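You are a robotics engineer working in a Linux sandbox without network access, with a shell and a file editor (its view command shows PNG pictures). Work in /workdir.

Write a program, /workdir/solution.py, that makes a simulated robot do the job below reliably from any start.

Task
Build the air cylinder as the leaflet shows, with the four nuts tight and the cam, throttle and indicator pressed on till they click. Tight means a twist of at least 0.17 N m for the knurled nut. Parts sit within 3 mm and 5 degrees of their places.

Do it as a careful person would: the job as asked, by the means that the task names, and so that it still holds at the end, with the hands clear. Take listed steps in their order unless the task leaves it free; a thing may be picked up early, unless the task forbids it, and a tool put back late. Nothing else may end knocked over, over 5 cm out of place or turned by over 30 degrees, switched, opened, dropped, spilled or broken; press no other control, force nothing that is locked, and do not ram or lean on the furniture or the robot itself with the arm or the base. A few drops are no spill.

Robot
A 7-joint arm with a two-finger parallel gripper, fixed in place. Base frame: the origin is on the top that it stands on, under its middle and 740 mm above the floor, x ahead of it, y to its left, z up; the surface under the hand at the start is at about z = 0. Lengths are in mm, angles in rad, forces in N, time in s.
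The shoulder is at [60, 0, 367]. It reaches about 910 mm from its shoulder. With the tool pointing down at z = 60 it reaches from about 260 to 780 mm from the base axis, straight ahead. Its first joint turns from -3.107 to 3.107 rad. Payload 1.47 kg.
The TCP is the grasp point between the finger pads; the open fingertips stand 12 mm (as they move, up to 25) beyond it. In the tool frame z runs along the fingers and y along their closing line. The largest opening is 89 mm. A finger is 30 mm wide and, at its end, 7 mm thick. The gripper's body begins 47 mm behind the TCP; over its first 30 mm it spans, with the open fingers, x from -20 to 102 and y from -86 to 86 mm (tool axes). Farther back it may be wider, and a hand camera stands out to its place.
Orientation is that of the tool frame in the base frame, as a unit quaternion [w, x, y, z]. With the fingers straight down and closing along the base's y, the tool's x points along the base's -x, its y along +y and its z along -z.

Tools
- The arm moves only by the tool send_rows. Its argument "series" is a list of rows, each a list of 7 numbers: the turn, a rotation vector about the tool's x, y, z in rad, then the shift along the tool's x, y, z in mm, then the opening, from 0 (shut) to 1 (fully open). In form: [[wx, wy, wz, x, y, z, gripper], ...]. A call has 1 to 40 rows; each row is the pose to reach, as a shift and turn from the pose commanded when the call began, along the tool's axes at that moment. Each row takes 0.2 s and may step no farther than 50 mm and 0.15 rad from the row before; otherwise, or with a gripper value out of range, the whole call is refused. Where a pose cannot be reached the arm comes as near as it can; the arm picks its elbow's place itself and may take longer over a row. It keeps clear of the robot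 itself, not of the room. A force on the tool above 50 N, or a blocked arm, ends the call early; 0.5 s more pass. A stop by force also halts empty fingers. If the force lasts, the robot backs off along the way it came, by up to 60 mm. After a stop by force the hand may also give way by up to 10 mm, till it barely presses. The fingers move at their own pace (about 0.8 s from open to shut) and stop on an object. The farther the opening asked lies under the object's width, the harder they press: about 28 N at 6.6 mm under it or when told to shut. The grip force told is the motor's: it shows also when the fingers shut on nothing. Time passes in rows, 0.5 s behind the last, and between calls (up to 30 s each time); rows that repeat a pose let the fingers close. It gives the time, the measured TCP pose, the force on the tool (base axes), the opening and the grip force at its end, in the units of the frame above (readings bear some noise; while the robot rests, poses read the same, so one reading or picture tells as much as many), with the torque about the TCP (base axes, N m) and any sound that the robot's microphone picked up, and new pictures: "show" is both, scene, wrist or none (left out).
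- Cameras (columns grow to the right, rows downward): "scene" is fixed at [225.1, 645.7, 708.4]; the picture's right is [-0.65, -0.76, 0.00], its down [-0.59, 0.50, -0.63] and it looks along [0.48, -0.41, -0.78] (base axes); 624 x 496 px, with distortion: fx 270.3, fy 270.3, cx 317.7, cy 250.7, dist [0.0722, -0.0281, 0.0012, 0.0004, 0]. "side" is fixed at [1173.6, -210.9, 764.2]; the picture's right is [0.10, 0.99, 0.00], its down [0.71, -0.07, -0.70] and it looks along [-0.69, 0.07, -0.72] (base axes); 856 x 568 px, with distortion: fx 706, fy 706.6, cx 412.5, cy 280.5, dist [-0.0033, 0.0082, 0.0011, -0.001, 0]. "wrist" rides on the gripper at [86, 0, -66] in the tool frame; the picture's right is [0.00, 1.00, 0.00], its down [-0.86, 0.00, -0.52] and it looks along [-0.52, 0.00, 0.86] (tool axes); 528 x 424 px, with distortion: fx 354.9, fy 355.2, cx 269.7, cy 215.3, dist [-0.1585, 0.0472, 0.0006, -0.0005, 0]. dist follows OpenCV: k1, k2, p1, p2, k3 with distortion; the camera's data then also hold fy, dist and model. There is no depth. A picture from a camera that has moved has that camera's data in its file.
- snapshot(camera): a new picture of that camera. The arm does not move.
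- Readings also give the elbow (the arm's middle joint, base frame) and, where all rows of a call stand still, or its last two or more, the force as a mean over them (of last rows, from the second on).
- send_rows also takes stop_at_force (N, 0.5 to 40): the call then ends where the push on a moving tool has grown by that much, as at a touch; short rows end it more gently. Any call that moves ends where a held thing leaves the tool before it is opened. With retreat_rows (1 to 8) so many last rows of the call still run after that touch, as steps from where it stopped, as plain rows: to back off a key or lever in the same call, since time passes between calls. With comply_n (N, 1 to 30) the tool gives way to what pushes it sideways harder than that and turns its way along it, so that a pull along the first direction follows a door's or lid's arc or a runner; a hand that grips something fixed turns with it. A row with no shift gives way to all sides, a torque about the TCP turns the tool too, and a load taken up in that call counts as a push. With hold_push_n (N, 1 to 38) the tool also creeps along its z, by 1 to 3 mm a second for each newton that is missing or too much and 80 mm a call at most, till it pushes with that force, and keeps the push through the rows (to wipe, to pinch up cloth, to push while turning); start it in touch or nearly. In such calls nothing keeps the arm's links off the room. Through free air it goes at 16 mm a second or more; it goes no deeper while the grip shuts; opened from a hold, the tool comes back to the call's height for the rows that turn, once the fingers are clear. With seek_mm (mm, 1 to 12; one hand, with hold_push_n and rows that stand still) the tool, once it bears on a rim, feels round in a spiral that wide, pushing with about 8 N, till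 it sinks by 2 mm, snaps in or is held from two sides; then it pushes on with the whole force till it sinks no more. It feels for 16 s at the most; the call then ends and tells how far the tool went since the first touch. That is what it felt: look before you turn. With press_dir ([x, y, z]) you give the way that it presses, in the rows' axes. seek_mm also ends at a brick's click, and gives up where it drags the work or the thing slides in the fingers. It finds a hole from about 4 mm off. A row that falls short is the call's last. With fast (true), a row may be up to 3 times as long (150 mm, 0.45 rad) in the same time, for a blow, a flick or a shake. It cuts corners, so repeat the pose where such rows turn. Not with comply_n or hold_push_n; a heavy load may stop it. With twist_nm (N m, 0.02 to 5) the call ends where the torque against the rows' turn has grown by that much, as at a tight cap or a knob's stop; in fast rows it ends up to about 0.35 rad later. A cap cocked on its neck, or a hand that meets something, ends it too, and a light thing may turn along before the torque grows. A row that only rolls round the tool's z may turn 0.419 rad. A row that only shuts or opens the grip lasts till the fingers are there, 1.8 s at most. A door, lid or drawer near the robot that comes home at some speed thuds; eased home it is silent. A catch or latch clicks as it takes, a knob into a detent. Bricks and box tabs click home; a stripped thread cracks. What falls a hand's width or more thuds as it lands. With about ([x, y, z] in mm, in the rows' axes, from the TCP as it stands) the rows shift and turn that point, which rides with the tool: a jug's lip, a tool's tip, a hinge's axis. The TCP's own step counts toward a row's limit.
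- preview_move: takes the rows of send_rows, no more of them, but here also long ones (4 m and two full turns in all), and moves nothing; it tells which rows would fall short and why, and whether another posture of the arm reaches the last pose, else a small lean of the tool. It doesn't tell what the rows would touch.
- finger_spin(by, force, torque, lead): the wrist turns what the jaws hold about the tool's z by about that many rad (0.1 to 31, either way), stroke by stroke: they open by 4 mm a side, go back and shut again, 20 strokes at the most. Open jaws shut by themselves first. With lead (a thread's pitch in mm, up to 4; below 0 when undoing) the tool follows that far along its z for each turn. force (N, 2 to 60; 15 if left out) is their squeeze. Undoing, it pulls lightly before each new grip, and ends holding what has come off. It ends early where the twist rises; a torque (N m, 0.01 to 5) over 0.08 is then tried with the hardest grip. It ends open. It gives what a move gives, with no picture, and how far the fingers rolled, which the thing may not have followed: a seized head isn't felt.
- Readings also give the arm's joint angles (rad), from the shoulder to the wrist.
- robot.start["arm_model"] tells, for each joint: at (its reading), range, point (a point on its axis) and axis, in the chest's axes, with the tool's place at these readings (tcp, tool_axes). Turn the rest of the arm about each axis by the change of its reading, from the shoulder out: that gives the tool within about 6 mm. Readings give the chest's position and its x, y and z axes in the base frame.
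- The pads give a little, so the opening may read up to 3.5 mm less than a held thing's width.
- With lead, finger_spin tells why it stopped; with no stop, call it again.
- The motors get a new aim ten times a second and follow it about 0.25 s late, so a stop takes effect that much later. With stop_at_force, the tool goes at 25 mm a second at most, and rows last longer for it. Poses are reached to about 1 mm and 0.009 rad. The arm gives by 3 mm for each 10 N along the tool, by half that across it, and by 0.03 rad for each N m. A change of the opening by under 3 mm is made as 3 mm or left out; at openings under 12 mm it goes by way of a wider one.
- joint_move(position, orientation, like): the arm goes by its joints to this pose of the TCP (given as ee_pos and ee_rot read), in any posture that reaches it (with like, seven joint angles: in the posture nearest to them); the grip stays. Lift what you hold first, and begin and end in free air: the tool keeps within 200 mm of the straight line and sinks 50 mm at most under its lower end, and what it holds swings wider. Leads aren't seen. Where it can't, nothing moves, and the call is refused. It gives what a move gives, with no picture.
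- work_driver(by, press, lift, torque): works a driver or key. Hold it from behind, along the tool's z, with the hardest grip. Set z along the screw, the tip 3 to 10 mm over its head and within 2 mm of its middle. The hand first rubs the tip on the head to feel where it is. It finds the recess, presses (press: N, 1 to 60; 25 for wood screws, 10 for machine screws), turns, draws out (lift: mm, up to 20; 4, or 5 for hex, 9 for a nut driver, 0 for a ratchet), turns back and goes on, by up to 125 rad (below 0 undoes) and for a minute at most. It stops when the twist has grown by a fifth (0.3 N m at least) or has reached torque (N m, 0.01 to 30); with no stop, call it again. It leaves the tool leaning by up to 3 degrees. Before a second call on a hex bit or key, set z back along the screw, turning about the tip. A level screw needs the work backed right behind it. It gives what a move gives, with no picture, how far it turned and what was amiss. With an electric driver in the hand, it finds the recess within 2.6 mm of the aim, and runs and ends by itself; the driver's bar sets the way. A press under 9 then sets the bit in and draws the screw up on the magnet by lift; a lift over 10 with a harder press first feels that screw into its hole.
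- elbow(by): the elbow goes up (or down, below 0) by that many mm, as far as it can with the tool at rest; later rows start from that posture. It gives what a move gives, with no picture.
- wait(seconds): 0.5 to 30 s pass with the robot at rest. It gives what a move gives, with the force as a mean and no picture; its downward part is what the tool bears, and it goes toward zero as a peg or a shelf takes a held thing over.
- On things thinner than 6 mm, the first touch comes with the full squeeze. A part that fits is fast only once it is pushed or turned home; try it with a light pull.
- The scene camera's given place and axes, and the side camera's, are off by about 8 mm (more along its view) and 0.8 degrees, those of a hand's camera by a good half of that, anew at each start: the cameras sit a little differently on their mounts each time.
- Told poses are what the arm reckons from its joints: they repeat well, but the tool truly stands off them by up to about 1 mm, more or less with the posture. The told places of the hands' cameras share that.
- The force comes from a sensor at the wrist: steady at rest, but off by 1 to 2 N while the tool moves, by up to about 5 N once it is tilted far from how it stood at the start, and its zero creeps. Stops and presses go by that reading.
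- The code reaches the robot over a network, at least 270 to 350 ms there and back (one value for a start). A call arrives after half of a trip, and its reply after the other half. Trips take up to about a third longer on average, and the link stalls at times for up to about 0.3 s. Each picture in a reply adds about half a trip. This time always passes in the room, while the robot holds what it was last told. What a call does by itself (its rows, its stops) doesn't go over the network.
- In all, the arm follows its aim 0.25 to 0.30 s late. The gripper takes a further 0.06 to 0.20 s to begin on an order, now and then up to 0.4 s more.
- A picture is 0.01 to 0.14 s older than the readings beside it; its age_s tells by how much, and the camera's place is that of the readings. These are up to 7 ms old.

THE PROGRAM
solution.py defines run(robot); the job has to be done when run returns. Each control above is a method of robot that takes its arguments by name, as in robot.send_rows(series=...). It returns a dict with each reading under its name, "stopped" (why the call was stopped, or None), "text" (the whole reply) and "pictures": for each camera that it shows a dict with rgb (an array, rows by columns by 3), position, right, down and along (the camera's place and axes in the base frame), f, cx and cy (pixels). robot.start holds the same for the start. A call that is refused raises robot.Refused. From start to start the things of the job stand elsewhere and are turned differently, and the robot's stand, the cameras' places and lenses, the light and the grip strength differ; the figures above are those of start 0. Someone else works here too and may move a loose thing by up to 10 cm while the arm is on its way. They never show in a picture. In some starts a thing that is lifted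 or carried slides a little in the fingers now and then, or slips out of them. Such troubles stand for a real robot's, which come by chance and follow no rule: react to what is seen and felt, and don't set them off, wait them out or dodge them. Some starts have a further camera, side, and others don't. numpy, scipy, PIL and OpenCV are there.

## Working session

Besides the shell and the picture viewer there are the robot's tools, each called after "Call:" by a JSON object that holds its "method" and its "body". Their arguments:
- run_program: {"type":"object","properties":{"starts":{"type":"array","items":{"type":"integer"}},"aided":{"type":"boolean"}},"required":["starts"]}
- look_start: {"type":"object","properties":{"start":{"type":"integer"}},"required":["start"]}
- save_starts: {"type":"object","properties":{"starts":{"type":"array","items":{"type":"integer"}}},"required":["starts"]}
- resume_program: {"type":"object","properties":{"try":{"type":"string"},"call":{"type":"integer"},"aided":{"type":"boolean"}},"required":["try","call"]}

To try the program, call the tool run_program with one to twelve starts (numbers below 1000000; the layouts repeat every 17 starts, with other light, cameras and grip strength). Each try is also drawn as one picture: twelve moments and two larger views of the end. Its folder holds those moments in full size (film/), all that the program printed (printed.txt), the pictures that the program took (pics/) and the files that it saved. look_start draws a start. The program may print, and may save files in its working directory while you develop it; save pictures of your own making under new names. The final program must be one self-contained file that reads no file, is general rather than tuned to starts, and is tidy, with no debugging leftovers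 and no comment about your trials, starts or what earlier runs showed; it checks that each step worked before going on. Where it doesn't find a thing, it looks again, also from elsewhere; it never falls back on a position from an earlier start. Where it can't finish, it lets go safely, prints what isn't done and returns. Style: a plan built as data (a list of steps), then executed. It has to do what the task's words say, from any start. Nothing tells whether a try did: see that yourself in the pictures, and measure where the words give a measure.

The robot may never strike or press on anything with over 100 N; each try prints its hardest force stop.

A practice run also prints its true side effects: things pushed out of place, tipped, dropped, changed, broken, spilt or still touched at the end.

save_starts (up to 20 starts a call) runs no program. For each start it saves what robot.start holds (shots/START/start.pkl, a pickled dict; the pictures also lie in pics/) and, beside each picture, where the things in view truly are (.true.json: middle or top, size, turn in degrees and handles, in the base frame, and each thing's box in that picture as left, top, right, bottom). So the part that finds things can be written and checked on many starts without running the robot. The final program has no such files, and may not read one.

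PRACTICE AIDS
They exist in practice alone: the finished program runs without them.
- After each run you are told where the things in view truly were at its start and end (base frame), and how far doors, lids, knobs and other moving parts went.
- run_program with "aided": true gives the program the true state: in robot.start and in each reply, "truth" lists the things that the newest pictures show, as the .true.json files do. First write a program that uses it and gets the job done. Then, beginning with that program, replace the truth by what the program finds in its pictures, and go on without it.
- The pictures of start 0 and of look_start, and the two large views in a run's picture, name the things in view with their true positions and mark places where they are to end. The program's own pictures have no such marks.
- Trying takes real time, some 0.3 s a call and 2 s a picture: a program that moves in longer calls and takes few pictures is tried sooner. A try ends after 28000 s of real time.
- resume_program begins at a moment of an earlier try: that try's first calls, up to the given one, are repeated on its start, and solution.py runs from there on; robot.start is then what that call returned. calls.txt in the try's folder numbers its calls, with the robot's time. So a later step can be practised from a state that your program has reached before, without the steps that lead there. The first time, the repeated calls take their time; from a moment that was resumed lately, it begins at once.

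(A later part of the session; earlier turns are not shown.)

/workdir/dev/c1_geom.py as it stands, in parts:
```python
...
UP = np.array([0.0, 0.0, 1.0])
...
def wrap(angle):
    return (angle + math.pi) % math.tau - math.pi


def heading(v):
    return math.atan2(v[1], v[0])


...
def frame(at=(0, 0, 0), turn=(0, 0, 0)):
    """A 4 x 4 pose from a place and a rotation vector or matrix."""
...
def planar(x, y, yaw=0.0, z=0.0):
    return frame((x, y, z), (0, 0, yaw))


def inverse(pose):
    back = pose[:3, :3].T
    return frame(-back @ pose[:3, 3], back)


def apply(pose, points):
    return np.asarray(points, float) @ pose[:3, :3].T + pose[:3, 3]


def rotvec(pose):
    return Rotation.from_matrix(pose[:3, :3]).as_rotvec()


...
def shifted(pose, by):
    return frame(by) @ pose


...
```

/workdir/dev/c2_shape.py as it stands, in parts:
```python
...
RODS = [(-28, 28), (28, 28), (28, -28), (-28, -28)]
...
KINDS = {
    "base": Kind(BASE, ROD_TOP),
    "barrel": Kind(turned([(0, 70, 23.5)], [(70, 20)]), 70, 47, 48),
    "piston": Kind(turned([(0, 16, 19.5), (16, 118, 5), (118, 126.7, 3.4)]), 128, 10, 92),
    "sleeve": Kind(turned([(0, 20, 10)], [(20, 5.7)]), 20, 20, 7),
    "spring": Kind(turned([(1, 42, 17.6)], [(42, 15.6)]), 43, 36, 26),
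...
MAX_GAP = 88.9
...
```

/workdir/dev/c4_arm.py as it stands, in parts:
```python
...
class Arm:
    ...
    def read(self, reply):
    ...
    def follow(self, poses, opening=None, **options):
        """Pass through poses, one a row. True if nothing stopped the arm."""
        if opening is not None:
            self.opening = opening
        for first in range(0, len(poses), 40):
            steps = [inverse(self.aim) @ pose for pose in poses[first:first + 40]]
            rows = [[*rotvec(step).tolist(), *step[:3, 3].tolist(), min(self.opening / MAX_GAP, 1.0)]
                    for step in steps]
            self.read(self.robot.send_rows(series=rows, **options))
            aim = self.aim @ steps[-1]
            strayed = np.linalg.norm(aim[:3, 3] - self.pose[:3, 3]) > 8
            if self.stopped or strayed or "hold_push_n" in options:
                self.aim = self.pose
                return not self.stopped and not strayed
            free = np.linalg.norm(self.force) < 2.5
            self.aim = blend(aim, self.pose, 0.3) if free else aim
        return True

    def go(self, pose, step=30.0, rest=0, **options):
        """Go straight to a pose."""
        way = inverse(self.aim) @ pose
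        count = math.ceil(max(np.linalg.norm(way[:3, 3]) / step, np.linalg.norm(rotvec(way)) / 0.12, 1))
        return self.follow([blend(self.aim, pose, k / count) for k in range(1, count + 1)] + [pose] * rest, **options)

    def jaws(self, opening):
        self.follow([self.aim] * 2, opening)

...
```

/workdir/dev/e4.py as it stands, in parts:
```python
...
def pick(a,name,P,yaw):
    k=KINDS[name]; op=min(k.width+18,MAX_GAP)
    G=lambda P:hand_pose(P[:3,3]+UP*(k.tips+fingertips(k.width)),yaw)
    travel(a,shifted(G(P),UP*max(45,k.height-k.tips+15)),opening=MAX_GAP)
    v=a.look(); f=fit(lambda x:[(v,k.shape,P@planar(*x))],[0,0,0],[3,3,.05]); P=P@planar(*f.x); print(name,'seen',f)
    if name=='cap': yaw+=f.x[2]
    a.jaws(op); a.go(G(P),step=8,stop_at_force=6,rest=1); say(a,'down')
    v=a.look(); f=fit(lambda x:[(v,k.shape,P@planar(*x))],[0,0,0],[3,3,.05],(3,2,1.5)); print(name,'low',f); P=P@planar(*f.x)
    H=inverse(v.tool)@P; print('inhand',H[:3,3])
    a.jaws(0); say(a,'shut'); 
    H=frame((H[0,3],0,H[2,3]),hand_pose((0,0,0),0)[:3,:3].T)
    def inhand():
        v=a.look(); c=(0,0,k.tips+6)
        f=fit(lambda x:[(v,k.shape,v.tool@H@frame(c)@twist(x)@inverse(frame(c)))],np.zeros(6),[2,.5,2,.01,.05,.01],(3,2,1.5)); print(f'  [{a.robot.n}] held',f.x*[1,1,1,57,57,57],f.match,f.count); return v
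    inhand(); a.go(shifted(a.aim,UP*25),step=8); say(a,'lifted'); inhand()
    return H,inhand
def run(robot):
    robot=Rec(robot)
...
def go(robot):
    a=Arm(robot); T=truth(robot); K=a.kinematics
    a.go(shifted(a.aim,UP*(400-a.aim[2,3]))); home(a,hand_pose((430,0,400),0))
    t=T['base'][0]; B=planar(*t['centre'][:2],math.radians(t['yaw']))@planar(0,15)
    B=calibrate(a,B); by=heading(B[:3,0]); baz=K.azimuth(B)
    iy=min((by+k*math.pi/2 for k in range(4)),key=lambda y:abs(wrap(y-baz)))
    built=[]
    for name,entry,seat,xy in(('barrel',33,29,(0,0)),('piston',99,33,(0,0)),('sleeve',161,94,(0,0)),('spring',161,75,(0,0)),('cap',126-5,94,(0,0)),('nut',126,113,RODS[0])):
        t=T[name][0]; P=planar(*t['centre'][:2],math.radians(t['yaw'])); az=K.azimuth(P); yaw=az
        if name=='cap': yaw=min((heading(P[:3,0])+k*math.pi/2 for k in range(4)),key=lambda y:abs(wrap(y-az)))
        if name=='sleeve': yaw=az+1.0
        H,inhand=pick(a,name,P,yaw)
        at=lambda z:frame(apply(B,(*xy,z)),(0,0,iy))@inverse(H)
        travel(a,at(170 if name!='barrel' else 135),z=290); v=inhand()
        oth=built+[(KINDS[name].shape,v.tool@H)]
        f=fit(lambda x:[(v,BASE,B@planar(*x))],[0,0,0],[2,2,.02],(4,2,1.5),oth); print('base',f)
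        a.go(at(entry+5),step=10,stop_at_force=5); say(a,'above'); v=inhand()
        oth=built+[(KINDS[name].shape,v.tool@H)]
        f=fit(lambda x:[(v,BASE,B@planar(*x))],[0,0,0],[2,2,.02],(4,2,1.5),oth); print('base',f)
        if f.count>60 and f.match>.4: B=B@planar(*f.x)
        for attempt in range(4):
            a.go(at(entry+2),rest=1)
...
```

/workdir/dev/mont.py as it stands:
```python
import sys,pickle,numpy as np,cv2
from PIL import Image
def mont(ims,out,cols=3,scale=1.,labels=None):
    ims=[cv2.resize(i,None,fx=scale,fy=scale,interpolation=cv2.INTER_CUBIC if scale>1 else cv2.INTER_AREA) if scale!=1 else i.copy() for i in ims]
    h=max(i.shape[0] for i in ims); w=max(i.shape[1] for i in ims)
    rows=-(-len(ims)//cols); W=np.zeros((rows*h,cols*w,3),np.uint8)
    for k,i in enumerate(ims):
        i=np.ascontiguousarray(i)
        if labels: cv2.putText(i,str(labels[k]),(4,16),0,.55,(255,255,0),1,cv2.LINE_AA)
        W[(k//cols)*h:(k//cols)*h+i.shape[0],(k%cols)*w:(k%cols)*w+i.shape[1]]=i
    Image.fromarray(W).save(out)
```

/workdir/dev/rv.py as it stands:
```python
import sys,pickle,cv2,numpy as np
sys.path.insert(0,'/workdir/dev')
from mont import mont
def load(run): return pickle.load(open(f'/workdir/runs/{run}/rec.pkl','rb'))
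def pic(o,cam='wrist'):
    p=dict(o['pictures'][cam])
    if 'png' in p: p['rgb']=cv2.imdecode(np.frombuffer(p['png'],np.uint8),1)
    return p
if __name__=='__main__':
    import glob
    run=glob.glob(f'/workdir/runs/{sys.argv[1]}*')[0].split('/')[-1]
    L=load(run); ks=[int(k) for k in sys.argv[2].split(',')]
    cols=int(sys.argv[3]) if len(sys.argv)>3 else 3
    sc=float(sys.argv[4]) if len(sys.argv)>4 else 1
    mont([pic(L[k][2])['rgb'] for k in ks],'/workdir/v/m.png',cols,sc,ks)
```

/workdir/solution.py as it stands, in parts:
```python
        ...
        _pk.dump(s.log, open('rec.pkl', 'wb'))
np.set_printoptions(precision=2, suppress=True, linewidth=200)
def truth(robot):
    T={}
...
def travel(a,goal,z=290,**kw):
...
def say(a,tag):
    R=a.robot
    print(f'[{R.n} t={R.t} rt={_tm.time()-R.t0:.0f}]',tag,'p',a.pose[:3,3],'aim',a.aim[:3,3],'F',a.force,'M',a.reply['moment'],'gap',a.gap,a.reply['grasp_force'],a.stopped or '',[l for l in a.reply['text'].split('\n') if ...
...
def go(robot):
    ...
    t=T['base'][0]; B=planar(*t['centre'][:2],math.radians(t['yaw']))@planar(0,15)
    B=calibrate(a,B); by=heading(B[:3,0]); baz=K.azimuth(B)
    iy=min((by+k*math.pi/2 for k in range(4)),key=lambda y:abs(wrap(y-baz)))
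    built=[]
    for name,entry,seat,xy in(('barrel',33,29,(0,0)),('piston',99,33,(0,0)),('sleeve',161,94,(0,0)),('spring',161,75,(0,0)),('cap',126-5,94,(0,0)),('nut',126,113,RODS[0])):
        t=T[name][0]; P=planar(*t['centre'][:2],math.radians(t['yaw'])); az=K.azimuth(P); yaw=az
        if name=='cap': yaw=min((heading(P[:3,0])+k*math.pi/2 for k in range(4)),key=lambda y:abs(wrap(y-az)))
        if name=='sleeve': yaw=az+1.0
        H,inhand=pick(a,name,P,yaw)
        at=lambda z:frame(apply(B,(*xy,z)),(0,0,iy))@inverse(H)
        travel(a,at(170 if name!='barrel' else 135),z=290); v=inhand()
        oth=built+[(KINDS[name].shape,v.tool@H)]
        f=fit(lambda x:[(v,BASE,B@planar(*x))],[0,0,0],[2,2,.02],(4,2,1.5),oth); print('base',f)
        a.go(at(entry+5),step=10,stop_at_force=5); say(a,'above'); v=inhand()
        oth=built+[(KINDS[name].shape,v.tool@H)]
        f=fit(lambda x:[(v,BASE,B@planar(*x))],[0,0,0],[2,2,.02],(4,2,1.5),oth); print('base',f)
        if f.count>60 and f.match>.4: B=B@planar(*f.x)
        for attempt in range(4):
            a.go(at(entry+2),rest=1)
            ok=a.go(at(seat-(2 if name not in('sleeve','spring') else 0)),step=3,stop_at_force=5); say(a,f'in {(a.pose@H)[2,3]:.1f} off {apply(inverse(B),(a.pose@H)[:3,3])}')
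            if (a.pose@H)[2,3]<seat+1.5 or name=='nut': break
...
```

View /workdir/v/m.png

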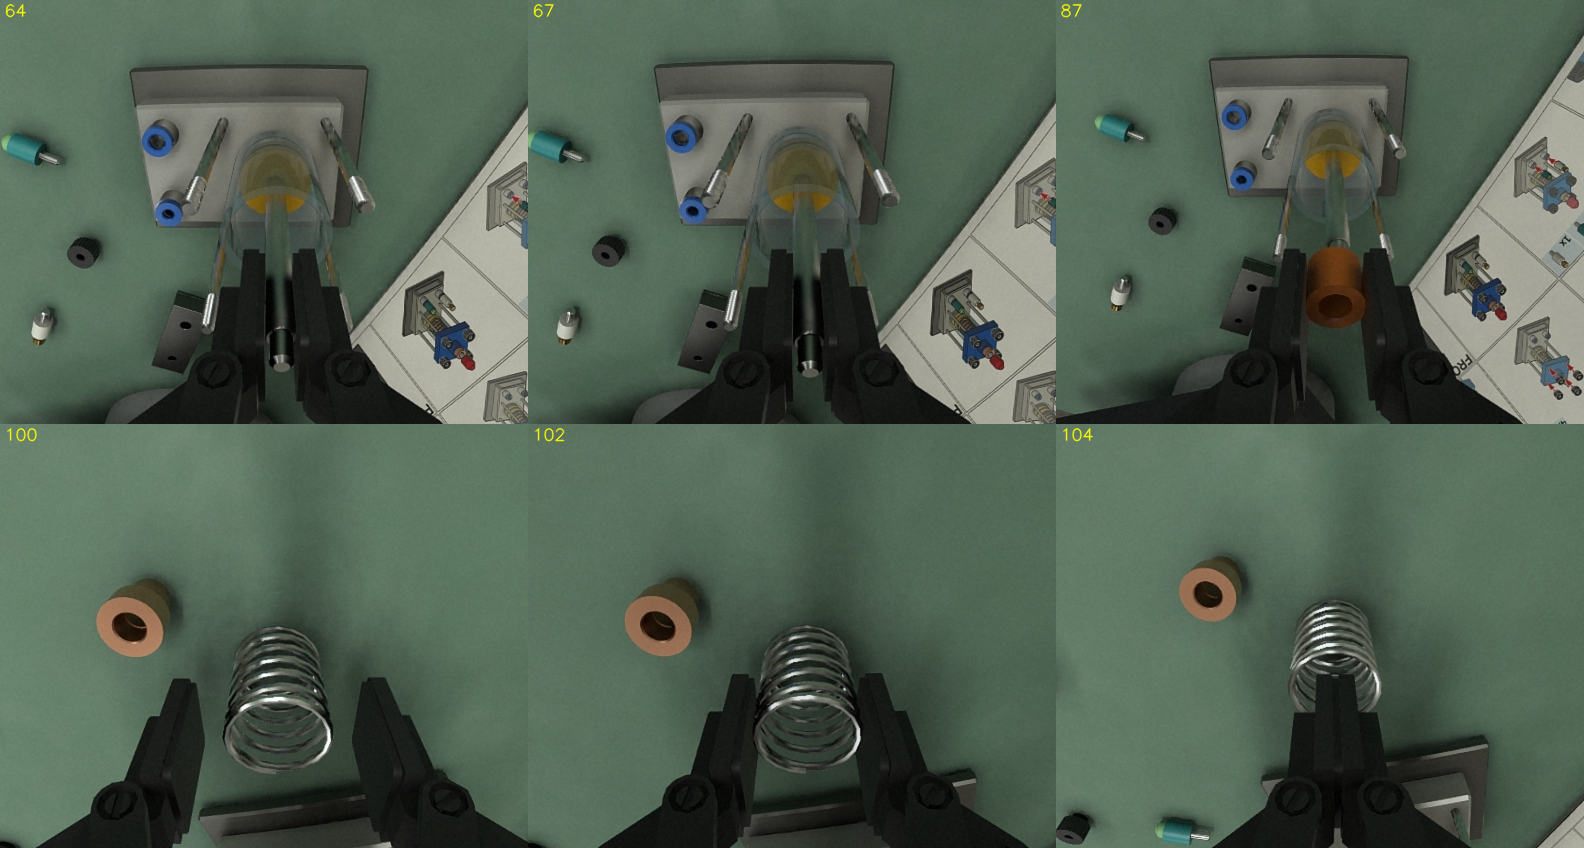

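```bash
cd /workdir/dev; cat > h_rec.py <<'E'


# ---- development harness
import pickle as _pk, time as _tm, traceback as _tb
REPLAY = None
class Rec:
    def __init__(s, robot):
        s._r = robot; s.Refused = robot.Refused; s.start = robot.start; s.old = []; s.t0 = _tm.time(); s.n = 0; s.t = 0
        if REPLAY:
            old = _pk.load(open(f'/workdir/runs/{REPLAY[0]}/rec.pkl', 'rb')); k = 0
            for e in old:
                if isinstance(e[2], dict):
                    for p in e[2].get('pictures', {}).values():
                        if 'png' in p: p['rgb'] = cv2.imdecode(np.frombuffer(p['png'], np.uint8), 1)
                s.old.append(e)
                if len(s.old) > 1 and isinstance(e[2], dict): k += 1
                if k == REPLAY[1]: break
            s.start = s.old.pop(0)[2]
        s.log = [('start', {}, s.start)]
    def __getattr__(s, name):
        def call(**kw):
            if s.old:
                was, kw0, o = s.old.pop(0)
                assert was == name, f'replay differs at {s.n + 1}: {was} vs {name}'
                if isinstance(o, str):
                    s.log.append((name, kw0, o)); raise s.Refused(o)
                kw = kw0
            else:
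                try: o = getattr(s._r, name)(**kw)
                except s.Refused as e:
                    s.log.append((name, kw, 'REFUSED ' + str(e))); raise
            s.n += 1; s.t = o.get('t', s.t); s.log.append((name, kw, o)); return o
        return call
    def save(s):
        for _, _, o in s.log:
            if isinstance(o, dict):
                for p in o.get('pictures', {}).values():
                    if not isinstance(p['rgb'], bytes): p['png'] = p.get('png') or cv2.imencode('.png', p['rgb'])[1].tobytes(); p['rgb'] = b''
        _pk.dump(s.log, open('rec.pkl', 'wb'))
E
python - <<'E'
s=open('e4.py').read()
s=s.replace("""    return H,inhand
def run""","""    if a.gap<k.width-5:
        print('LOST'); a.go(shifted(a.aim,UP*20),opening=MAX_GAP); a.go(a.aim,opening=MAX_GAP); return pick(a,name,P,yaw)
    return H,inhand
def run""")
s=s.replace("('cap',126-5,94,(0,0)),('nut',126,113,RODS[0])","('cap',161,95,(0,0)),('nut',126,114,RODS[0])")
s=s.replace("at(170 if name!='barrel' else 135)","at(175 if name!='barrel' else 135)")
s+="\nREPLAY=('006_start3',104)\n"
open('e5.py','w').write(s)
E
cat c1_geom.py c2_shape.py c4_arm.py h_rec.py e5.py > ../solution.py
```

```text
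(no output)
```

Call:
{"method": "resume_program", "body": {"try": "006_start3", "call": 104, "aided": true}}

```text
start 3: the program ran to its end; ended at 217 s after 14 calls; force stops 0; side effects: cy spring is still touched; picture: runs/007_start3/film.png
truly, at the start (base frame, mm): cylinder base middle [321.0, -223.0, 63.0], turned 158.0 degrees; cylinder barrel middle [486.0, -72.0, 35.0], turned 53.0 degrees; piston middle [553.0, -436.0, 64.0], turned -69.0 degrees; stop sleeve middle [602.0, -398.0, 10.0], turned 4.0 degrees; return spring middle [456.0, -273.0, 22.0], turned 143.0 degrees; front cap middle [674.0, -328.0, 18.0], turned 17.0 degrees; guide bush middle [508.0, -251.0, 12.0], turned -154.0 degrees; knurled nut middle [626.0, -198.0, 9.0], turned 26.0 degrees; knurled nut middle [298.0, -72.0, 9.0], turned -40.0 degrees; knurled nut middle [532.0, -123.0, 9.0], turned -6.0 degrees; knurled nut middle [431.0, -12.0, 9.0], turned 65.0 degrees; trip cam middle [148.0, -138.0, 12.0], turned -153.0 degrees; air throttle middle [241.0, 29.0, 9.0], turned 129.0 degrees; pressure indicator middle [381.0, -87.0, 8.0], turned 43.0 degrees; leaflet middle [144.0, -395.0, 133.0], turned 134.0 degrees; fitting holder middle [187.0, -95.0, 9.0], turned 135.0 degrees
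truly, at the end (base frame, mm): cylinder base middle [321.0, -223.0, 63.0], turned 158.0 degrees; cylinder barrel middle [315.0, -237.0, 65.0], turned 39.0 degrees; piston middle [314.0, -238.0, 99.0], turned -50.0 degrees; stop sleeve middle [314.0, -238.0, 61.0], turned -39.0 degrees; return spring middle [456.0, -273.0, 230.0], turned 138.0 degrees; front cap middle [674.0, -328.0, 18.0], turned 17.0 degrees; guide bush middle [508.0, -251.0, 12.0], turned -154.0 degrees; knurled nut middle [626.0, -198.0, 9.0], turned 26.0 degrees; knurled nut middle [298.0, -72.0, 9.0], turned -40.0 degrees; knurled nut middle [532.0, -123.0, 9.0], turned -6.0 degrees; knurled nut middle [431.0, -12.0, 9.0], turned 65.0 degrees; trip cam middle [148.0, -138.0, 12.0], turned -153.0 degrees; air throttle middle [241.0, 29.0, 9.0], turned 129.0 degrees; pressure indicator middle [381.0, -87.0, 8.0], turned 43.0 degrees; leaflet middle [144.0, -395.0, 133.0], turned 134.0 degrees; fitting holder middle [187.0, -95.0, 9.0], turned 135.0 degrees
] gap 32.0 0.1  []
spring seen Fit(x=array([ 8.55206763e-01, -4.33289784e-01, -1.51065669e-06]), match=0.6101886418860728, count=127)
[99 t=189.6 rt=2] down p [ 455.5 -273.3   50.7] aim [ 455.55443346 -272.48749818   50.53106874] F [ 1.   0.7 -0.3] M [-0.11, 0.16, 0.0] gap 54.1 0.0  []
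spring low Fit(x=array([6.27727135e-02, 2.07464428e-01, 6.77027916e-06]), match=0.5829744714451587, count=127)
inhand [-0.33072674 -0.61841944 50.8856407 ]
[101 t=191.8 rt=2] shut p [ 455.1 -272.5   50.7] aim [ 455.41810399 -272.4912487    50.58174792] F [ 0.9   0.75 -0.12] M [-0.11, 0.15, 0.0] gap 35.5 27.6  []
  [102] held [ 6.34236704e-01  2.51198380e-01  2.81654599e-01 -6.10030348e-01
  1.91257713e-02  1.61149002e-04] 0.5750997792119565 115
[103 t=193.9 rt=2] lifted p [ 455.4 -272.2   75. ] aim [ 455.41267257 -272.40387477   75.40708517] F [ 0.8  0.2 -0.6] M [-0.03, 0.11, 0.0] gap 19.2 3.5  []
  [104] held [-0.43233937 -0.09046648 -0.45902019 -0.09955063 -1.21706279 -0.00124795] 0.32365192066539417 55
LOST
spring seen Fit(x=array([ 4.62832397e-01,  2.33748891e-01, -2.39858845e-07]), match=0.5761007474163385, count=127)
[112 t=209.7 rt=10] down p [ 454.9 -272.1   51. ] aim [ 454.89726637 -272.15510458   50.80501532] F [ 0.6  0.8 -0.6] M [-0.11, 0.09, 0.0] gap 54.1 0.0  []
spring low Fit(x=array([-3.06915972e-01,  5.70057647e-02,  5.97308998e-06]), match=0.5656347800427535, count=127)
inhand [5.74904133e-01 1.71897755e-02 5.08238085e+01]
[114 t=212.1 rt=12] shut p [ 454.8 -272.    51.1] aim [ 454.86910574 -272.11010449   50.89046333] F [ 0.58  0.81 -0.47] M [-0.1, 0.09, 0.0] gap 35.2 27.2  []
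  [115] held [-7.30834137e-01  1.70196441e-01 -1.05239366e+00 -6.14188429e-02
 -5.47850356e-01 -2.94582521e-04] 0.6438511630945039 114
[116 t=214.2 rt=14] lifted p [ 455.2 -271.7   74.3] aim [ 454.9555146  -271.99616556   74.22345598] F [ 0.7  0.6 -0.6] M [-0.09, 0.09, -0.01] gap 35.2 27.7  []
  [117] held [-4.12006998e-02  2.69522064e-01 -5.94447688e-02  4.30581472e-02
 -1.94312120e-01  6.87508558e-05] 0.6561679671295976 113
Traceback (most recent call last):
  File "solution.py", line 537, in run
    try: go(robot)
         ~~^^^^^^^
  File "solution.py", line 553, in go
    travel(a,at(175 if name!='barrel' else 135),z=290); v=inhand()
    ~~~~~~^^^^^^^^^^^^^^^^^^^^^^^^^^^^^^^^^^^^^^^^^^^^
  File "solution.py", line 482, in travel
    if a.aim[2,3]<z-1: assert a.go(shifted(a.aim,UP*(z-a.aim[2,3])))
                              ~~~~^^^^^^^^^^^^^^^^^^^^^^^^^^^^^^^^^^
AssertionError
```

```bash
cd /workdir; python - <<'E'
import sys; sys.path.insert(0,'dev')
from rv import *
for run,k0 in(('006_start3',103),('007_start3',116)):
  L=load(run)
  for k in range(k0,len(L)):
    n,kw,o=L[k]; print(k,n,(len(kw['series']),kw['series'][-1]) if 'series' in kw else kw); print('   ',o['text'][:900].replace('\n',' | '))
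E
```

```text
103 send_rows (4, [-1.079556121409198e-17, -1.2723894869184353e-17, 9.401989719962266e-17, 0.012531367273140859, -0.01020559707768598, -24.99984426613817, 0.0])
    t: 193.9 | ee_pos: [455.4, -272.2, 75.0] | ee_rot: [0.001, 0.954, -0.299, 0.0] | force: [0.8, 0.2, -0.6] | moment: [-0.03, 0.11, 0.0] | finger_gap: 19.2 | grasp_force: 3.5 | joint angles: [-0.798, 0.511, 0.18, 2.192, -0.204, 0.45, 0.152] | elbow: [198.9, -127.9, 596.9] | joints allow a turn about the tool's z of: [3.84, -3.84] | chest position: [0.0, 0.0, 367.0] | chest axes: [[1.0, 0.0, 0.0], [0.0, 1.0, 0.0], [0.0, 0.0, 1.0]]
104 snapshot {'camera': 'wrist'}
    taken
105 send_rows (8, [9.923895929913276e-18, -3.250755102811171e-18, -3.5004708002388044e-17, 0.11368202640016989, 0.06157181820919533, -214.58900010181154, 0.0])
    t: 195.2 | ee_pos: [455.5, -272.6, 78.4] | ee_rot: [0.001, 0.954, -0.299, 0.001] | force: [0.4, 0.2, -0.1] | moment: [-0.03, 0.06, 0.0] | finger_gap: 0.0 | grasp_force: 22.4 | joint angles: [-0.799, 0.504, 0.182, 2.194, -0.202, 0.457, 0.15] | elbow: [196.9, -127.1, 599.1] | joints allow a turn about the tool's z of: [3.84, -3.84] | chest position: [0.0, 0.0, 367.0] | chest axes: [[1.0, 0.0, 0.0], [0.0, 1.0, 0.0], [0.0, 0.0, 1.0]] | stopped in row 1: the held thing left the tool; the commanded pose is now the measured one
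116 send_rows (4, [-1.2904511899050007e-17, 1.7794657045706176e-17, -1.41457280497951e-16, -0.003798536375711592, -0.0011137347941385656, -23.717405935851723, 0.0])
    t: 214.2 | ee_pos: [455.2, -271.7, 74.3] | ee_rot: [0.0, 0.954, -0.298, 0.0] | force: [0.7, 0.6, -0.6] | moment: [-0.09, 0.09, -0.01] | finger_gap: 35.2 | grasp_force: 27.7 | joint angles: [-0.798, 0.515, 0.18, 2.194, -0.204, 0.449, 0.152] | elbow: [199.2, -129.1, 597.1] | joints allow a turn about the tool's z of: [3.84, -3.84] | chest position: [0.0, 0.0, 367.0] | chest axes: [[1.0, 0.0, 0.0], [0.0, 1.0, 0.0], [0.0, 0.0, 1.0]]
117 snapshot {'camera': 'wrist'}
    taken
118 send_rows (7, [6.938893903907225e-18, -1.954056072337655e-17, 1.891671450755864e-16, -0.08856730249755174, -0.026110021644363712, -184.24079703045956, 0.0])
    t: 216.9 | ee_pos: [454.9, -271.8, 259.1] | ee_rot: [0.0, 0.954, -0.298, 0.0] | force: [0.6, 0.6, -0.8] | moment: [-0.1, 0.08, 0.0] | finger_gap: 35.2 | grasp_force: 27.9 | joint angles: [-0.838, 0.113, 0.241, 2.114, -0.035, 0.918, 0.03] | elbow: [125.2, -53.9, 651.8] | joints allow a turn about the tool's z of: [2.967, -3.142] | chest position: [0.0, 0.0, 367.0] | chest axes: [[1.0, 0.0, 0.0], [0.0, 1.0, 0.0], [0.0, 0.0, 1.0]]
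```

View /workdir/runs/007_start3/film.png

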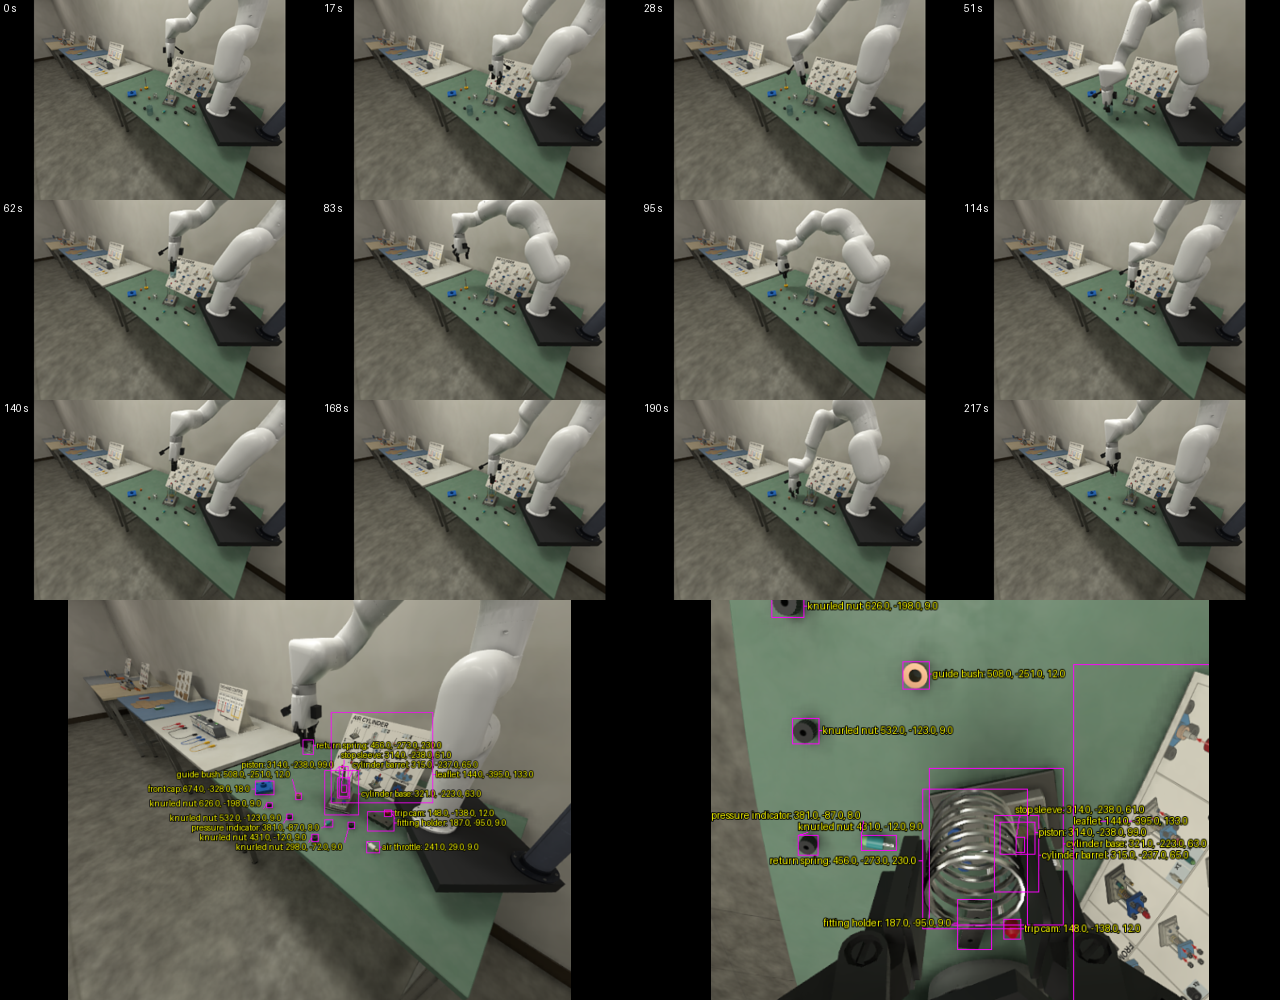

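```bash
cd /workdir/dev; python - <<'E'
s=open('c4_arm.py').read()
s=s.replace("            aim = self.aim @ steps[-1]\n","            aim = self.aim @ steps[-1]\n            aim = frame(aim[:3, 3], rotvec(aim))\n")
open('c4_arm.py','w').write(s)
s=open('h_rec.py').read()
s+="np.set_printoptions(precision=2, suppress=True, linewidth=200)\n"
open('h_rec.py','w').write(s)
s=open('e5.py').read()
s=s.replace("REPLAY=('006_start3',104)","REPLAY=('007_start3',117)")
open('e5.py','w').write(s)
E
cat c1_geom.py c2_shape.py c4_arm.py h_rec.py e5.py > ../solution.py; tail -5 ../runs/007_start3/calls.txt; head -3 ../runs/007_start3/calls.txt
```

```text
114 212.1 s send_rows
115 212.3 s snapshot
116 214.2 s send_rows
117 214.5 s snapshot
118 216.9 s send_rows
1 1.8 s send_rows
2 5.2 s joint_move
3 8.5 s send_rows
```

Call:
{"method": "resume_program", "body": {"try": "007_start3", "call": 117, "aided": true}}

```text
start 3: the program ran to its end; ended at 259 s after 24 calls; force stops 0; side effects: none; picture: runs/008_start3/film.png
truly, at the start (base frame, mm): cylinder base middle [321.0, -223.0, 63.0], turned 158.0 degrees; cylinder barrel middle [486.0, -72.0, 35.0], turned 53.0 degrees; piston middle [553.0, -436.0, 64.0], turned -69.0 degrees; stop sleeve middle [602.0, -398.0, 10.0], turned 4.0 degrees; return spring middle [456.0, -273.0, 22.0], turned 143.0 degrees; front cap middle [674.0, -328.0, 18.0], turned 17.0 degrees; guide bush middle [508.0, -251.0, 12.0], turned -154.0 degrees; knurled nut middle [626.0, -198.0, 9.0], turned 26.0 degrees; knurled nut middle [298.0, -72.0, 9.0], turned -40.0 degrees; knurled nut middle [532.0, -123.0, 9.0], turned -6.0 degrees; knurled nut middle [431.0, -12.0, 9.0], turned 65.0 degrees; trip cam middle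 [148.0, -138.0, 12.0], turned -153.0 degrees; air throttle middle [241.0, 29.0, 9.0], turned 129.0 degrees; pressure indicator middle [381.0, -87.0, 8.0], turned 43.0 degrees; leaflet middle [144.0, -395.0, 133.0], turned 134.0 degrees; fitting holder middle [187.0, -95.0, 9.0], turned 135.0 degrees
truly, at the end (base frame, mm): cylinder base middle [321.0, -223.0, 63.0], turned 158.0 degrees; cylinder barrel middle [315.0, -237.0, 65.0], turned 39.0 degrees; piston middle [314.0, -238.0, 99.0], turned -50.0 degrees; stop sleeve middle [314.0, -238.0, 61.0], turned -39.0 degrees; return spring middle [315.0, -238.0, 73.0], turned 140.0 degrees; front cap middle [652.0, -323.0, 18.0], turned 17.0 degrees; guide bush middle [508.0, -251.0, 12.0], turned -154.0 degrees; knurled nut middle [626.0, -198.0, 9.0], turned 26.0 degrees; knurled nut middle [298.0, -72.0, 9.0], turned -40.0 degrees; knurled nut middle [532.0, -123.0, 9.0], turned -6.0 degrees; knurled nut middle [431.0, -12.0, 9.0], turned 65.0 degrees; trip cam middle [148.0, -138.0, 12.0], turned -153.0 degrees; air throttle middle [241.0, 29.0, 9.0], turned 129.0 degrees; pressure indicator middle [381.0, -87.0, 8.0], turned 43.0 degrees
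and [ 0.57  0.02 50.82]
[114 t=212.1 rt=2] shut p [ 454.8 -272.    51.1] aim [ 454.87 -272.11   50.76] F [ 0.58  0.81 -0.47] M [-0.1, 0.09, 0.0] gap 35.2 27.2  []
  [115] held [-0.73  0.17 -1.05 -0.06 -0.55 -0.  ] 0.6438511630945039 114
[116 t=214.2 rt=2] lifted p [ 455.2 -271.7   74.3] aim [ 454.97 -271.98   75.33] F [ 0.7  0.6 -0.6] M [-0.09, 0.09, -0.01] gap 35.2 27.7  []
  [117] held [-0.04  0.27 -0.06  0.04 -0.19  0.  ] 0.6561679671295976 113
  [121] held [ 0.13  0.25  0.18 -0.06 -0.13 -0.  ] 0.6841563672091053 113
base Fit(x=array([-0.13, -0.26, -0.  ]), match=0.6964068228128559, count=439)
[122 t=224.9 rt=10] above p [ 313.8 -237.   217. ] aim [ 313.81 -236.73  216.88] F [ 0.7  0.6 -0.8] M [-0.09, 0.1, 0.0] gap 35.2 28.1  []
  [123] held [-0.64 -0.07 -0.92 -0.26 -0.4  -0.  ] 0.6025463451038707 110
base Fit(x=array([-0.2 ,  0.01, -0.  ]), match=0.7094283951898095, count=433)
[125 t=233.6 rt=17] in 75.4 off [-0.02 -0.01 75.38] p [ 314.  -236.8  126.2] aim [ 314.   -236.73  125.94] F [ 0.8  1.  -0.5] M [-0.15, 0.11, 0.0] gap 34.7 26.9  []
  [126] held [ 0.31  0.22  0.12 -0.18 -0.05 -0.  ] 0.5442400331850406 108
[127 t=235.8 rt=19] open p [ 314.  -236.8  126.3] aim [ 314.   -236.75  126.05] F [ 0.8   0.88 -0.27] M [-0.13, 0.12, 0.0] gap 48.0 0.0  []
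cap seen Fit(x=array([-0.36,  0.32, -0.01]), match=0.8093122452024429, count=252)
[135 t=252.1 rt=27] down p [ 674.  -328.6   25.4] aim [ 673.69 -328.04   25.07] F [ 0.9  0.9 -0.1] M [-0.13, 0.14, -0.01] gap 88.8 0.1  []
cap low Fit(x=array([ 0.13, -0.18,  0.  ]), match=0.7459536521665512, count=248)
inhand [-0.99 -0.25 25.29]
[137 t=254.2 rt=29] shut p [ 673.9 -328.6   25.4] aim [ 673.75 -328.21   25.17] F [ 0.87  0.91 -0.07] M [-0.15, 0.13, -0.01] gap 76.0 27.6  []
  [138] held [-0.25  0.2  -0.32  0.08  0.33  0.32] 0.8088365695177219 231
[139 t=256.3 rt=31] lifted p [ 674.1 -328.4   50.5] aim [ 673.75 -328.21   50.17] F [ 0.6  0.8 -2.5] M [-0.13, 0.09, 0.0] gap 76.0 28.0  []
  [140] held [-0.22  0.2  -0.3   0.03  0.32  0.35] 0.8313039804433847 231
Traceback (most recent call last):
  File "solution.py", line 539, in run
    try: go(robot)
         ~~^^^^^^^
  File "solution.py", line 555, in go
    travel(a,at(175 if name!='barrel' else 135),z=290); v=inhand()
    ~~~~~~^^^^^^^^^^^^^^^^^^^^^^^^^^^^^^^^^^^^^^^^^^^^
  File "solution.py", line 484, in travel
    if a.aim[2,3]<z-1: assert a.go(shifted(a.aim,UP*(z-a.aim[2,3])))
                              ~~~~^^^^^^^^^^^^^^^^^^^^^^^^^^^^^^^^^^
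AssertionError
```

```bash
cd /workdir; python - <<'E'
import sys; sys.path.insert(0,'dev')
from rv import *
for run,k0 in(('008_start3',139),):
  L=load(run)
  for k in range(k0,len(L)):
    n,kw,o=L[k]; print(k,n,(len(kw['series']),kw['series'][-1]) if 'series' in kw else kw); print('   ',o['text'][:1200].replace('\n',' | '))
E
python dev/rv.py 008 126,129,133,136,138,140
```

```text
139 send_rows (4, [0.0, 0.0, 0.0, 0.02992677541192279, 0.022609975753425715, -24.99997186352637, 0.0])
    t: 256.3 | ee_pos: [674.1, -328.4, 50.5] | ee_rot: [0.001, 0.802, -0.598, 0.0] | force: [0.6, 0.8, -2.5] | moment: [-0.13, 0.09, 0.0] | finger_gap: 76.0 | grasp_force: 28.0 | joint angles: [-0.586, 1.213, 0.187, 0.951, -0.213, 0.991, 0.878] | elbow: [309.1, -154.0, 421.0] | joints allow a turn about the tool's z of: [2.443, -4.189] | chest position: [0.0, 0.0, 367.0] | chest axes: [[1.0, 0.0, -0.0001], [0.0, 1.0, 0.0], [0.0001, 0.0, 1.0]]
140 snapshot {'camera': 'wrist'}
    taken
141 send_rows (8, [0.0, 0.0, 0.0, 0.28709197367896877, 0.21690083460464393, -239.82842004938158, 0.0])
    t: 258.7 | ee_pos: [673.7, -328.9, 159.0] | ee_rot: [-0.001, 0.802, -0.598, -0.001] | force: [1.0, 1.3, -0.4] | moment: [-0.19, 0.14, -0.01] | finger_gap: 0.0 | grasp_force: 19.5 | joint angles: [-0.592, 1.023, 0.19, 0.983, -0.178, 1.152, 0.862] | elbow: [295.0, -146.0, 475.9] | joints allow a turn about the tool's z of: [2.443, -4.189] | chest position: [0.0, 0.0, 367.0] | chest axes: [[1.0, 0.0, 0.0], [0.0, 1.0, 0.0], [0.0, 0.0, 1.0]] | stopped in row 4: the held thing left the tool; the commanded pose is now the measured one
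```

View /workdir/v/m.png

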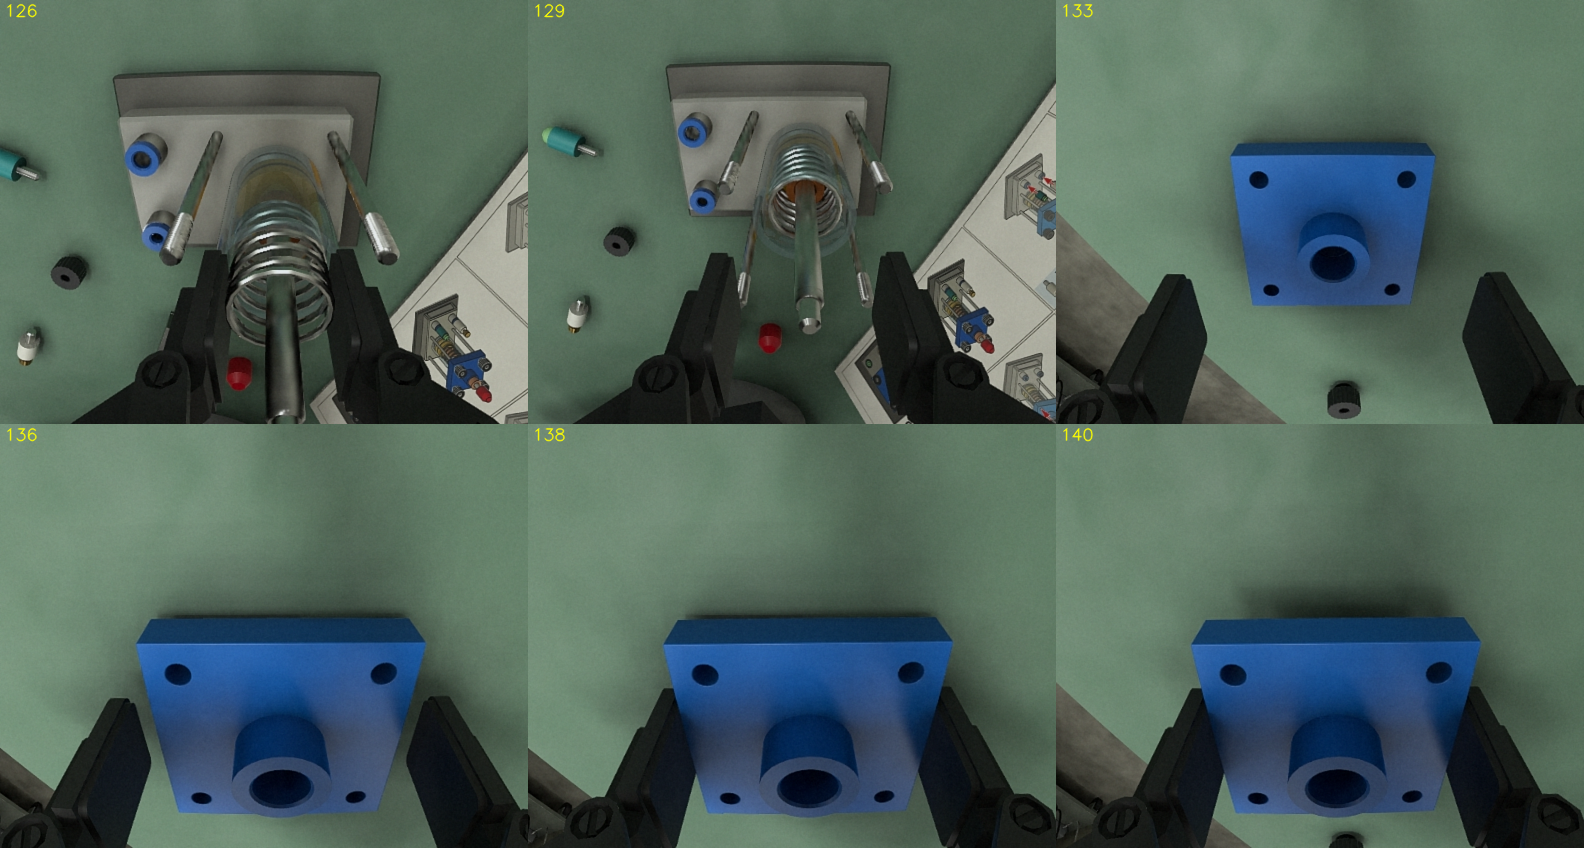

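```bash
cd /workdir/dev; python - <<'E'
s=open('e5.py').read()
old=s[s.index("        H,inhand=pick(a,name,P,yaw)\n"):s.index("        oth=built+[(KINDS[name].shape,v.tool@H)]\n")]
new="""        while True:
            H,inhand=pick(a,name,P,yaw)
            at=lambda z:frame(apply(B,(*xy,z)),(0,0,iy))@inverse(H)
            try: travel(a,at(175 if name!='barrel' else 135),z=290); break
            except AssertionError:
                say(a,'DROPPED'); a.jaws(MAX_GAP); a.go(shifted(a.aim,UP*60)); r=robot.snapshot(camera='wrist')
                c=[u for u in r['truth'] if u['name']==t['name']]; print(c)
                t=min(c,key=lambda u:np.hypot(*(np.array(u['centre'][:2])-P[:2,3]))); P=planar(*t['centre'][:2],math.radians(t['yaw']))
                if name=='cap': yaw=min((heading(P[:3,0])+k*math.pi/2 for k in range(4)),key=lambda y:abs(wrap(y-az)))
        v=inhand()
"""
s=s.replace(old,new)
s=s.replace("REPLAY=('007_start3',117)","REPLAY=('008_start3',141)")
open('e5.py','w').write(s)
E
cat c1_geom.py c2_shape.py c4_arm.py h_rec.py e5.py > ../solution.py
```

```text
(no output)
```

Call:
{"method": "resume_program", "body": {"try": "008_start3", "call": 141, "aided": true}}

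```text
start 3: the program ran to its end; ended at 544 s after 58 calls; force stops 0; side effects: none; picture: runs/009_start3/film.png
truly, at the start (base frame, mm): cylinder base middle [321.0, -223.0, 63.0], turned 158.0 degrees; cylinder barrel middle [486.0, -72.0, 35.0], turned 53.0 degrees; piston middle [553.0, -436.0, 64.0], turned -69.0 degrees; stop sleeve middle [602.0, -398.0, 10.0], turned 4.0 degrees; return spring middle [456.0, -273.0, 22.0], turned 143.0 degrees; front cap middle [674.0, -328.0, 18.0], turned 17.0 degrees; guide bush middle [508.0, -251.0, 12.0], turned -154.0 degrees; knurled nut middle [626.0, -198.0, 9.0], turned 26.0 degrees; knurled nut middle [298.0, -72.0, 9.0], turned -40.0 degrees; knurled nut middle [532.0, -123.0, 9.0], turned -6.0 degrees; knurled nut middle [431.0, -12.0, 9.0], turned 65.0 degrees; trip cam middle [148.0, -138.0, 12.0], turned -153.0 degrees; air throttle middle [241.0, 29.0, 9.0], turned 129.0 degrees; pressure indicator middle [381.0, -87.0, 8.0], turned 43.0 degrees; leaflet middle [144.0, -395.0, 133.0], turned 134.0 degrees; fitting holder middle [187.0, -95.0, 9.0], turned 135.0 degrees
truly, at the end (base frame, mm): cylinder base middle [321.0, -225.0, 63.0], turned 157.0 degrees; cylinder barrel middle [315.0, -239.0, 65.0], turned 38.0 degrees; piston middle [315.0, -239.0, 99.0], turned -15.0 degrees; stop sleeve middle [315.0, -239.0, 61.0], turned -4.0 degrees; return spring middle [315.0, -238.0, 73.0], turned 178.0 degrees; front cap middle [316.0, -240.0, 115.0], turned 67.0 degrees; guide bush middle [508.0, -251.0, 12.0], turned -154.0 degrees; knurled nut middle [330.0, -276.0, 121.0], turned 43.0 degrees; knurled nut middle [298.0, -72.0, 9.0], turned -40.0 degrees; knurled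 nut middle [532.0, -123.0, 9.0], turned -6.0 degrees; knurled nut middle [431.0, -12.0, 9.0], turned 65.0 degrees; trip cam middle [148.0, -138.0, 12.0], turned -153.0 degrees; air throttle middle [241.0, 29.0, 9.0], turned 129.0 degrees; pressure indicator middle [381.0, -87.0, 8.0], turned 43.0 degrees; leaflet middle [144.0, -395.0, 133.0], turned 134.0 degrees; fitting holder middle [187.0, -95.0, 9.0], turned 135.0 degrees
87 -0.46 31.99]
[175 t=321.7 rt=52] shut p [ 626.3 -198.7   31.8] aim [ 625.99 -198.35   31.96] F [ 0.99  0.78 -0.21] M [-0.13, 0.14, 0.0] gap 21.1 28.2  []
  [176] held [-0.85  0.19 -0.8  -0.06  0.55  0.  ] 0.698966007606656 51
[177 t=323.9 rt=54] lifted p [ 625.4 -198.8   57.3] aim [ 625.81 -198.48   57.06] F [ 0.7  1.3 -0.3] M [-0.2, 0.1, 0.0] gap 21.1 27.6  []
  [178] held [-1.14  0.08 -1.09 -0.02  0.62  0.  ] 0.7018048858642578 50
  [182] held [-1.53  0.14 -1.48 -0.07  0.88  0.  ] 0.6910513335583257 51
base Fit(x=array([-0.03, -0.05,  0.  ]), match=0.7059897789588341, count=260)
[183 t=334.9 rt=66] above p [ 331.  -273.5  162.9] aim [ 330.89 -273.33  162.96] F [ 0.3  0.9 -0.1] M [-0.14, 0.04, 0.0] gap 21.1 28.1  []
  [184] held [-1.17  0.16 -1.14 -0.09  0.59  0.  ] 0.736432767381855 51
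base Fit(x=array([-0.33, -0.09,  0.  ]), match=0.7493426830737622, count=231)
[186 t=338.5 rt=70] in 119.9 off [-28.29  28.1  119.91] p [ 331.4 -273.4  151.9] aim [ 331.4 -273.4  151.9] F [0.6 1.  0.4] M [-0.17, 0.08, 0.0] gap 21.1 27.4 stopped in row 5: the force on the tool changed by as much as was asked; the commanded pose now lies on the row's line, as far along as the tool got ["stopped in row 5: the force on the tool changed by as much as was asked; the commanded pose now lies on the row's line, as far along as the tool got"]
  [187] held [-1.36  0.14 -1.3  -0.07  0.8   0.  ] 0.7388527066099877 51
[188 t=400.0 rt=145] spin p [ 331.1 -272.5  150.2] aim [ 331.1 -272.5  150.2] F [0.66 0.94 0.21] M [-0.16, 0.09, 0.0] gap 32.3 0.1  ['fingers rolled: 17.994', 'strokes: 7']
[190 t=460.4 rt=234] spin p [ 330.9 -273.1  145.6] aim [ 330.9 -273.1  145.6] F [0.79 1.54 0.08] M [-0.21, 0.11, 0.0] gap 32.3 0.0  ['fingers rolled: 16.581', 'strokes: 6']
[192 t=536.2 rt=317] spin p [ 330.5 -274.2  154.3] aim [ 330.5 -274.2  154.3] F [0.91 1.   0.79] M [-0.14, 0.12, 0.0] gap 0.0 22.9 the grip shut on nothing ['fingers rolled: 8.552', 'strokes: 5', 'stopped: the grip shut on nothing']
[194 t=539.1 rt=322] spin p [ 330.5 -274.2  154.3] aim [ 330.5 -274.2  154.3] F [0.75 0.95 0.26] M [-0.13, 0.11, 0.01] gap 0.0 23.2 the jaws are shut, and hold nothing ['fingers rolled: 0.0', 'strokes: 0', 'stopped: the jaws are shut, and hold nothing']
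[196 t=541.9 rt=326] spin p [ 330.5 -274.2  154.3] aim [ 330.5 -274.2  154.3] F [0.74 0.96 0.22] M [-0.15, 0.11, 0.0] gap 0.0 22.9 the jaws are shut, and hold nothing ['fingers rolled: 0.0', 'strokes: 0', 'stopped: the jaws are shut, and hold nothing']
```

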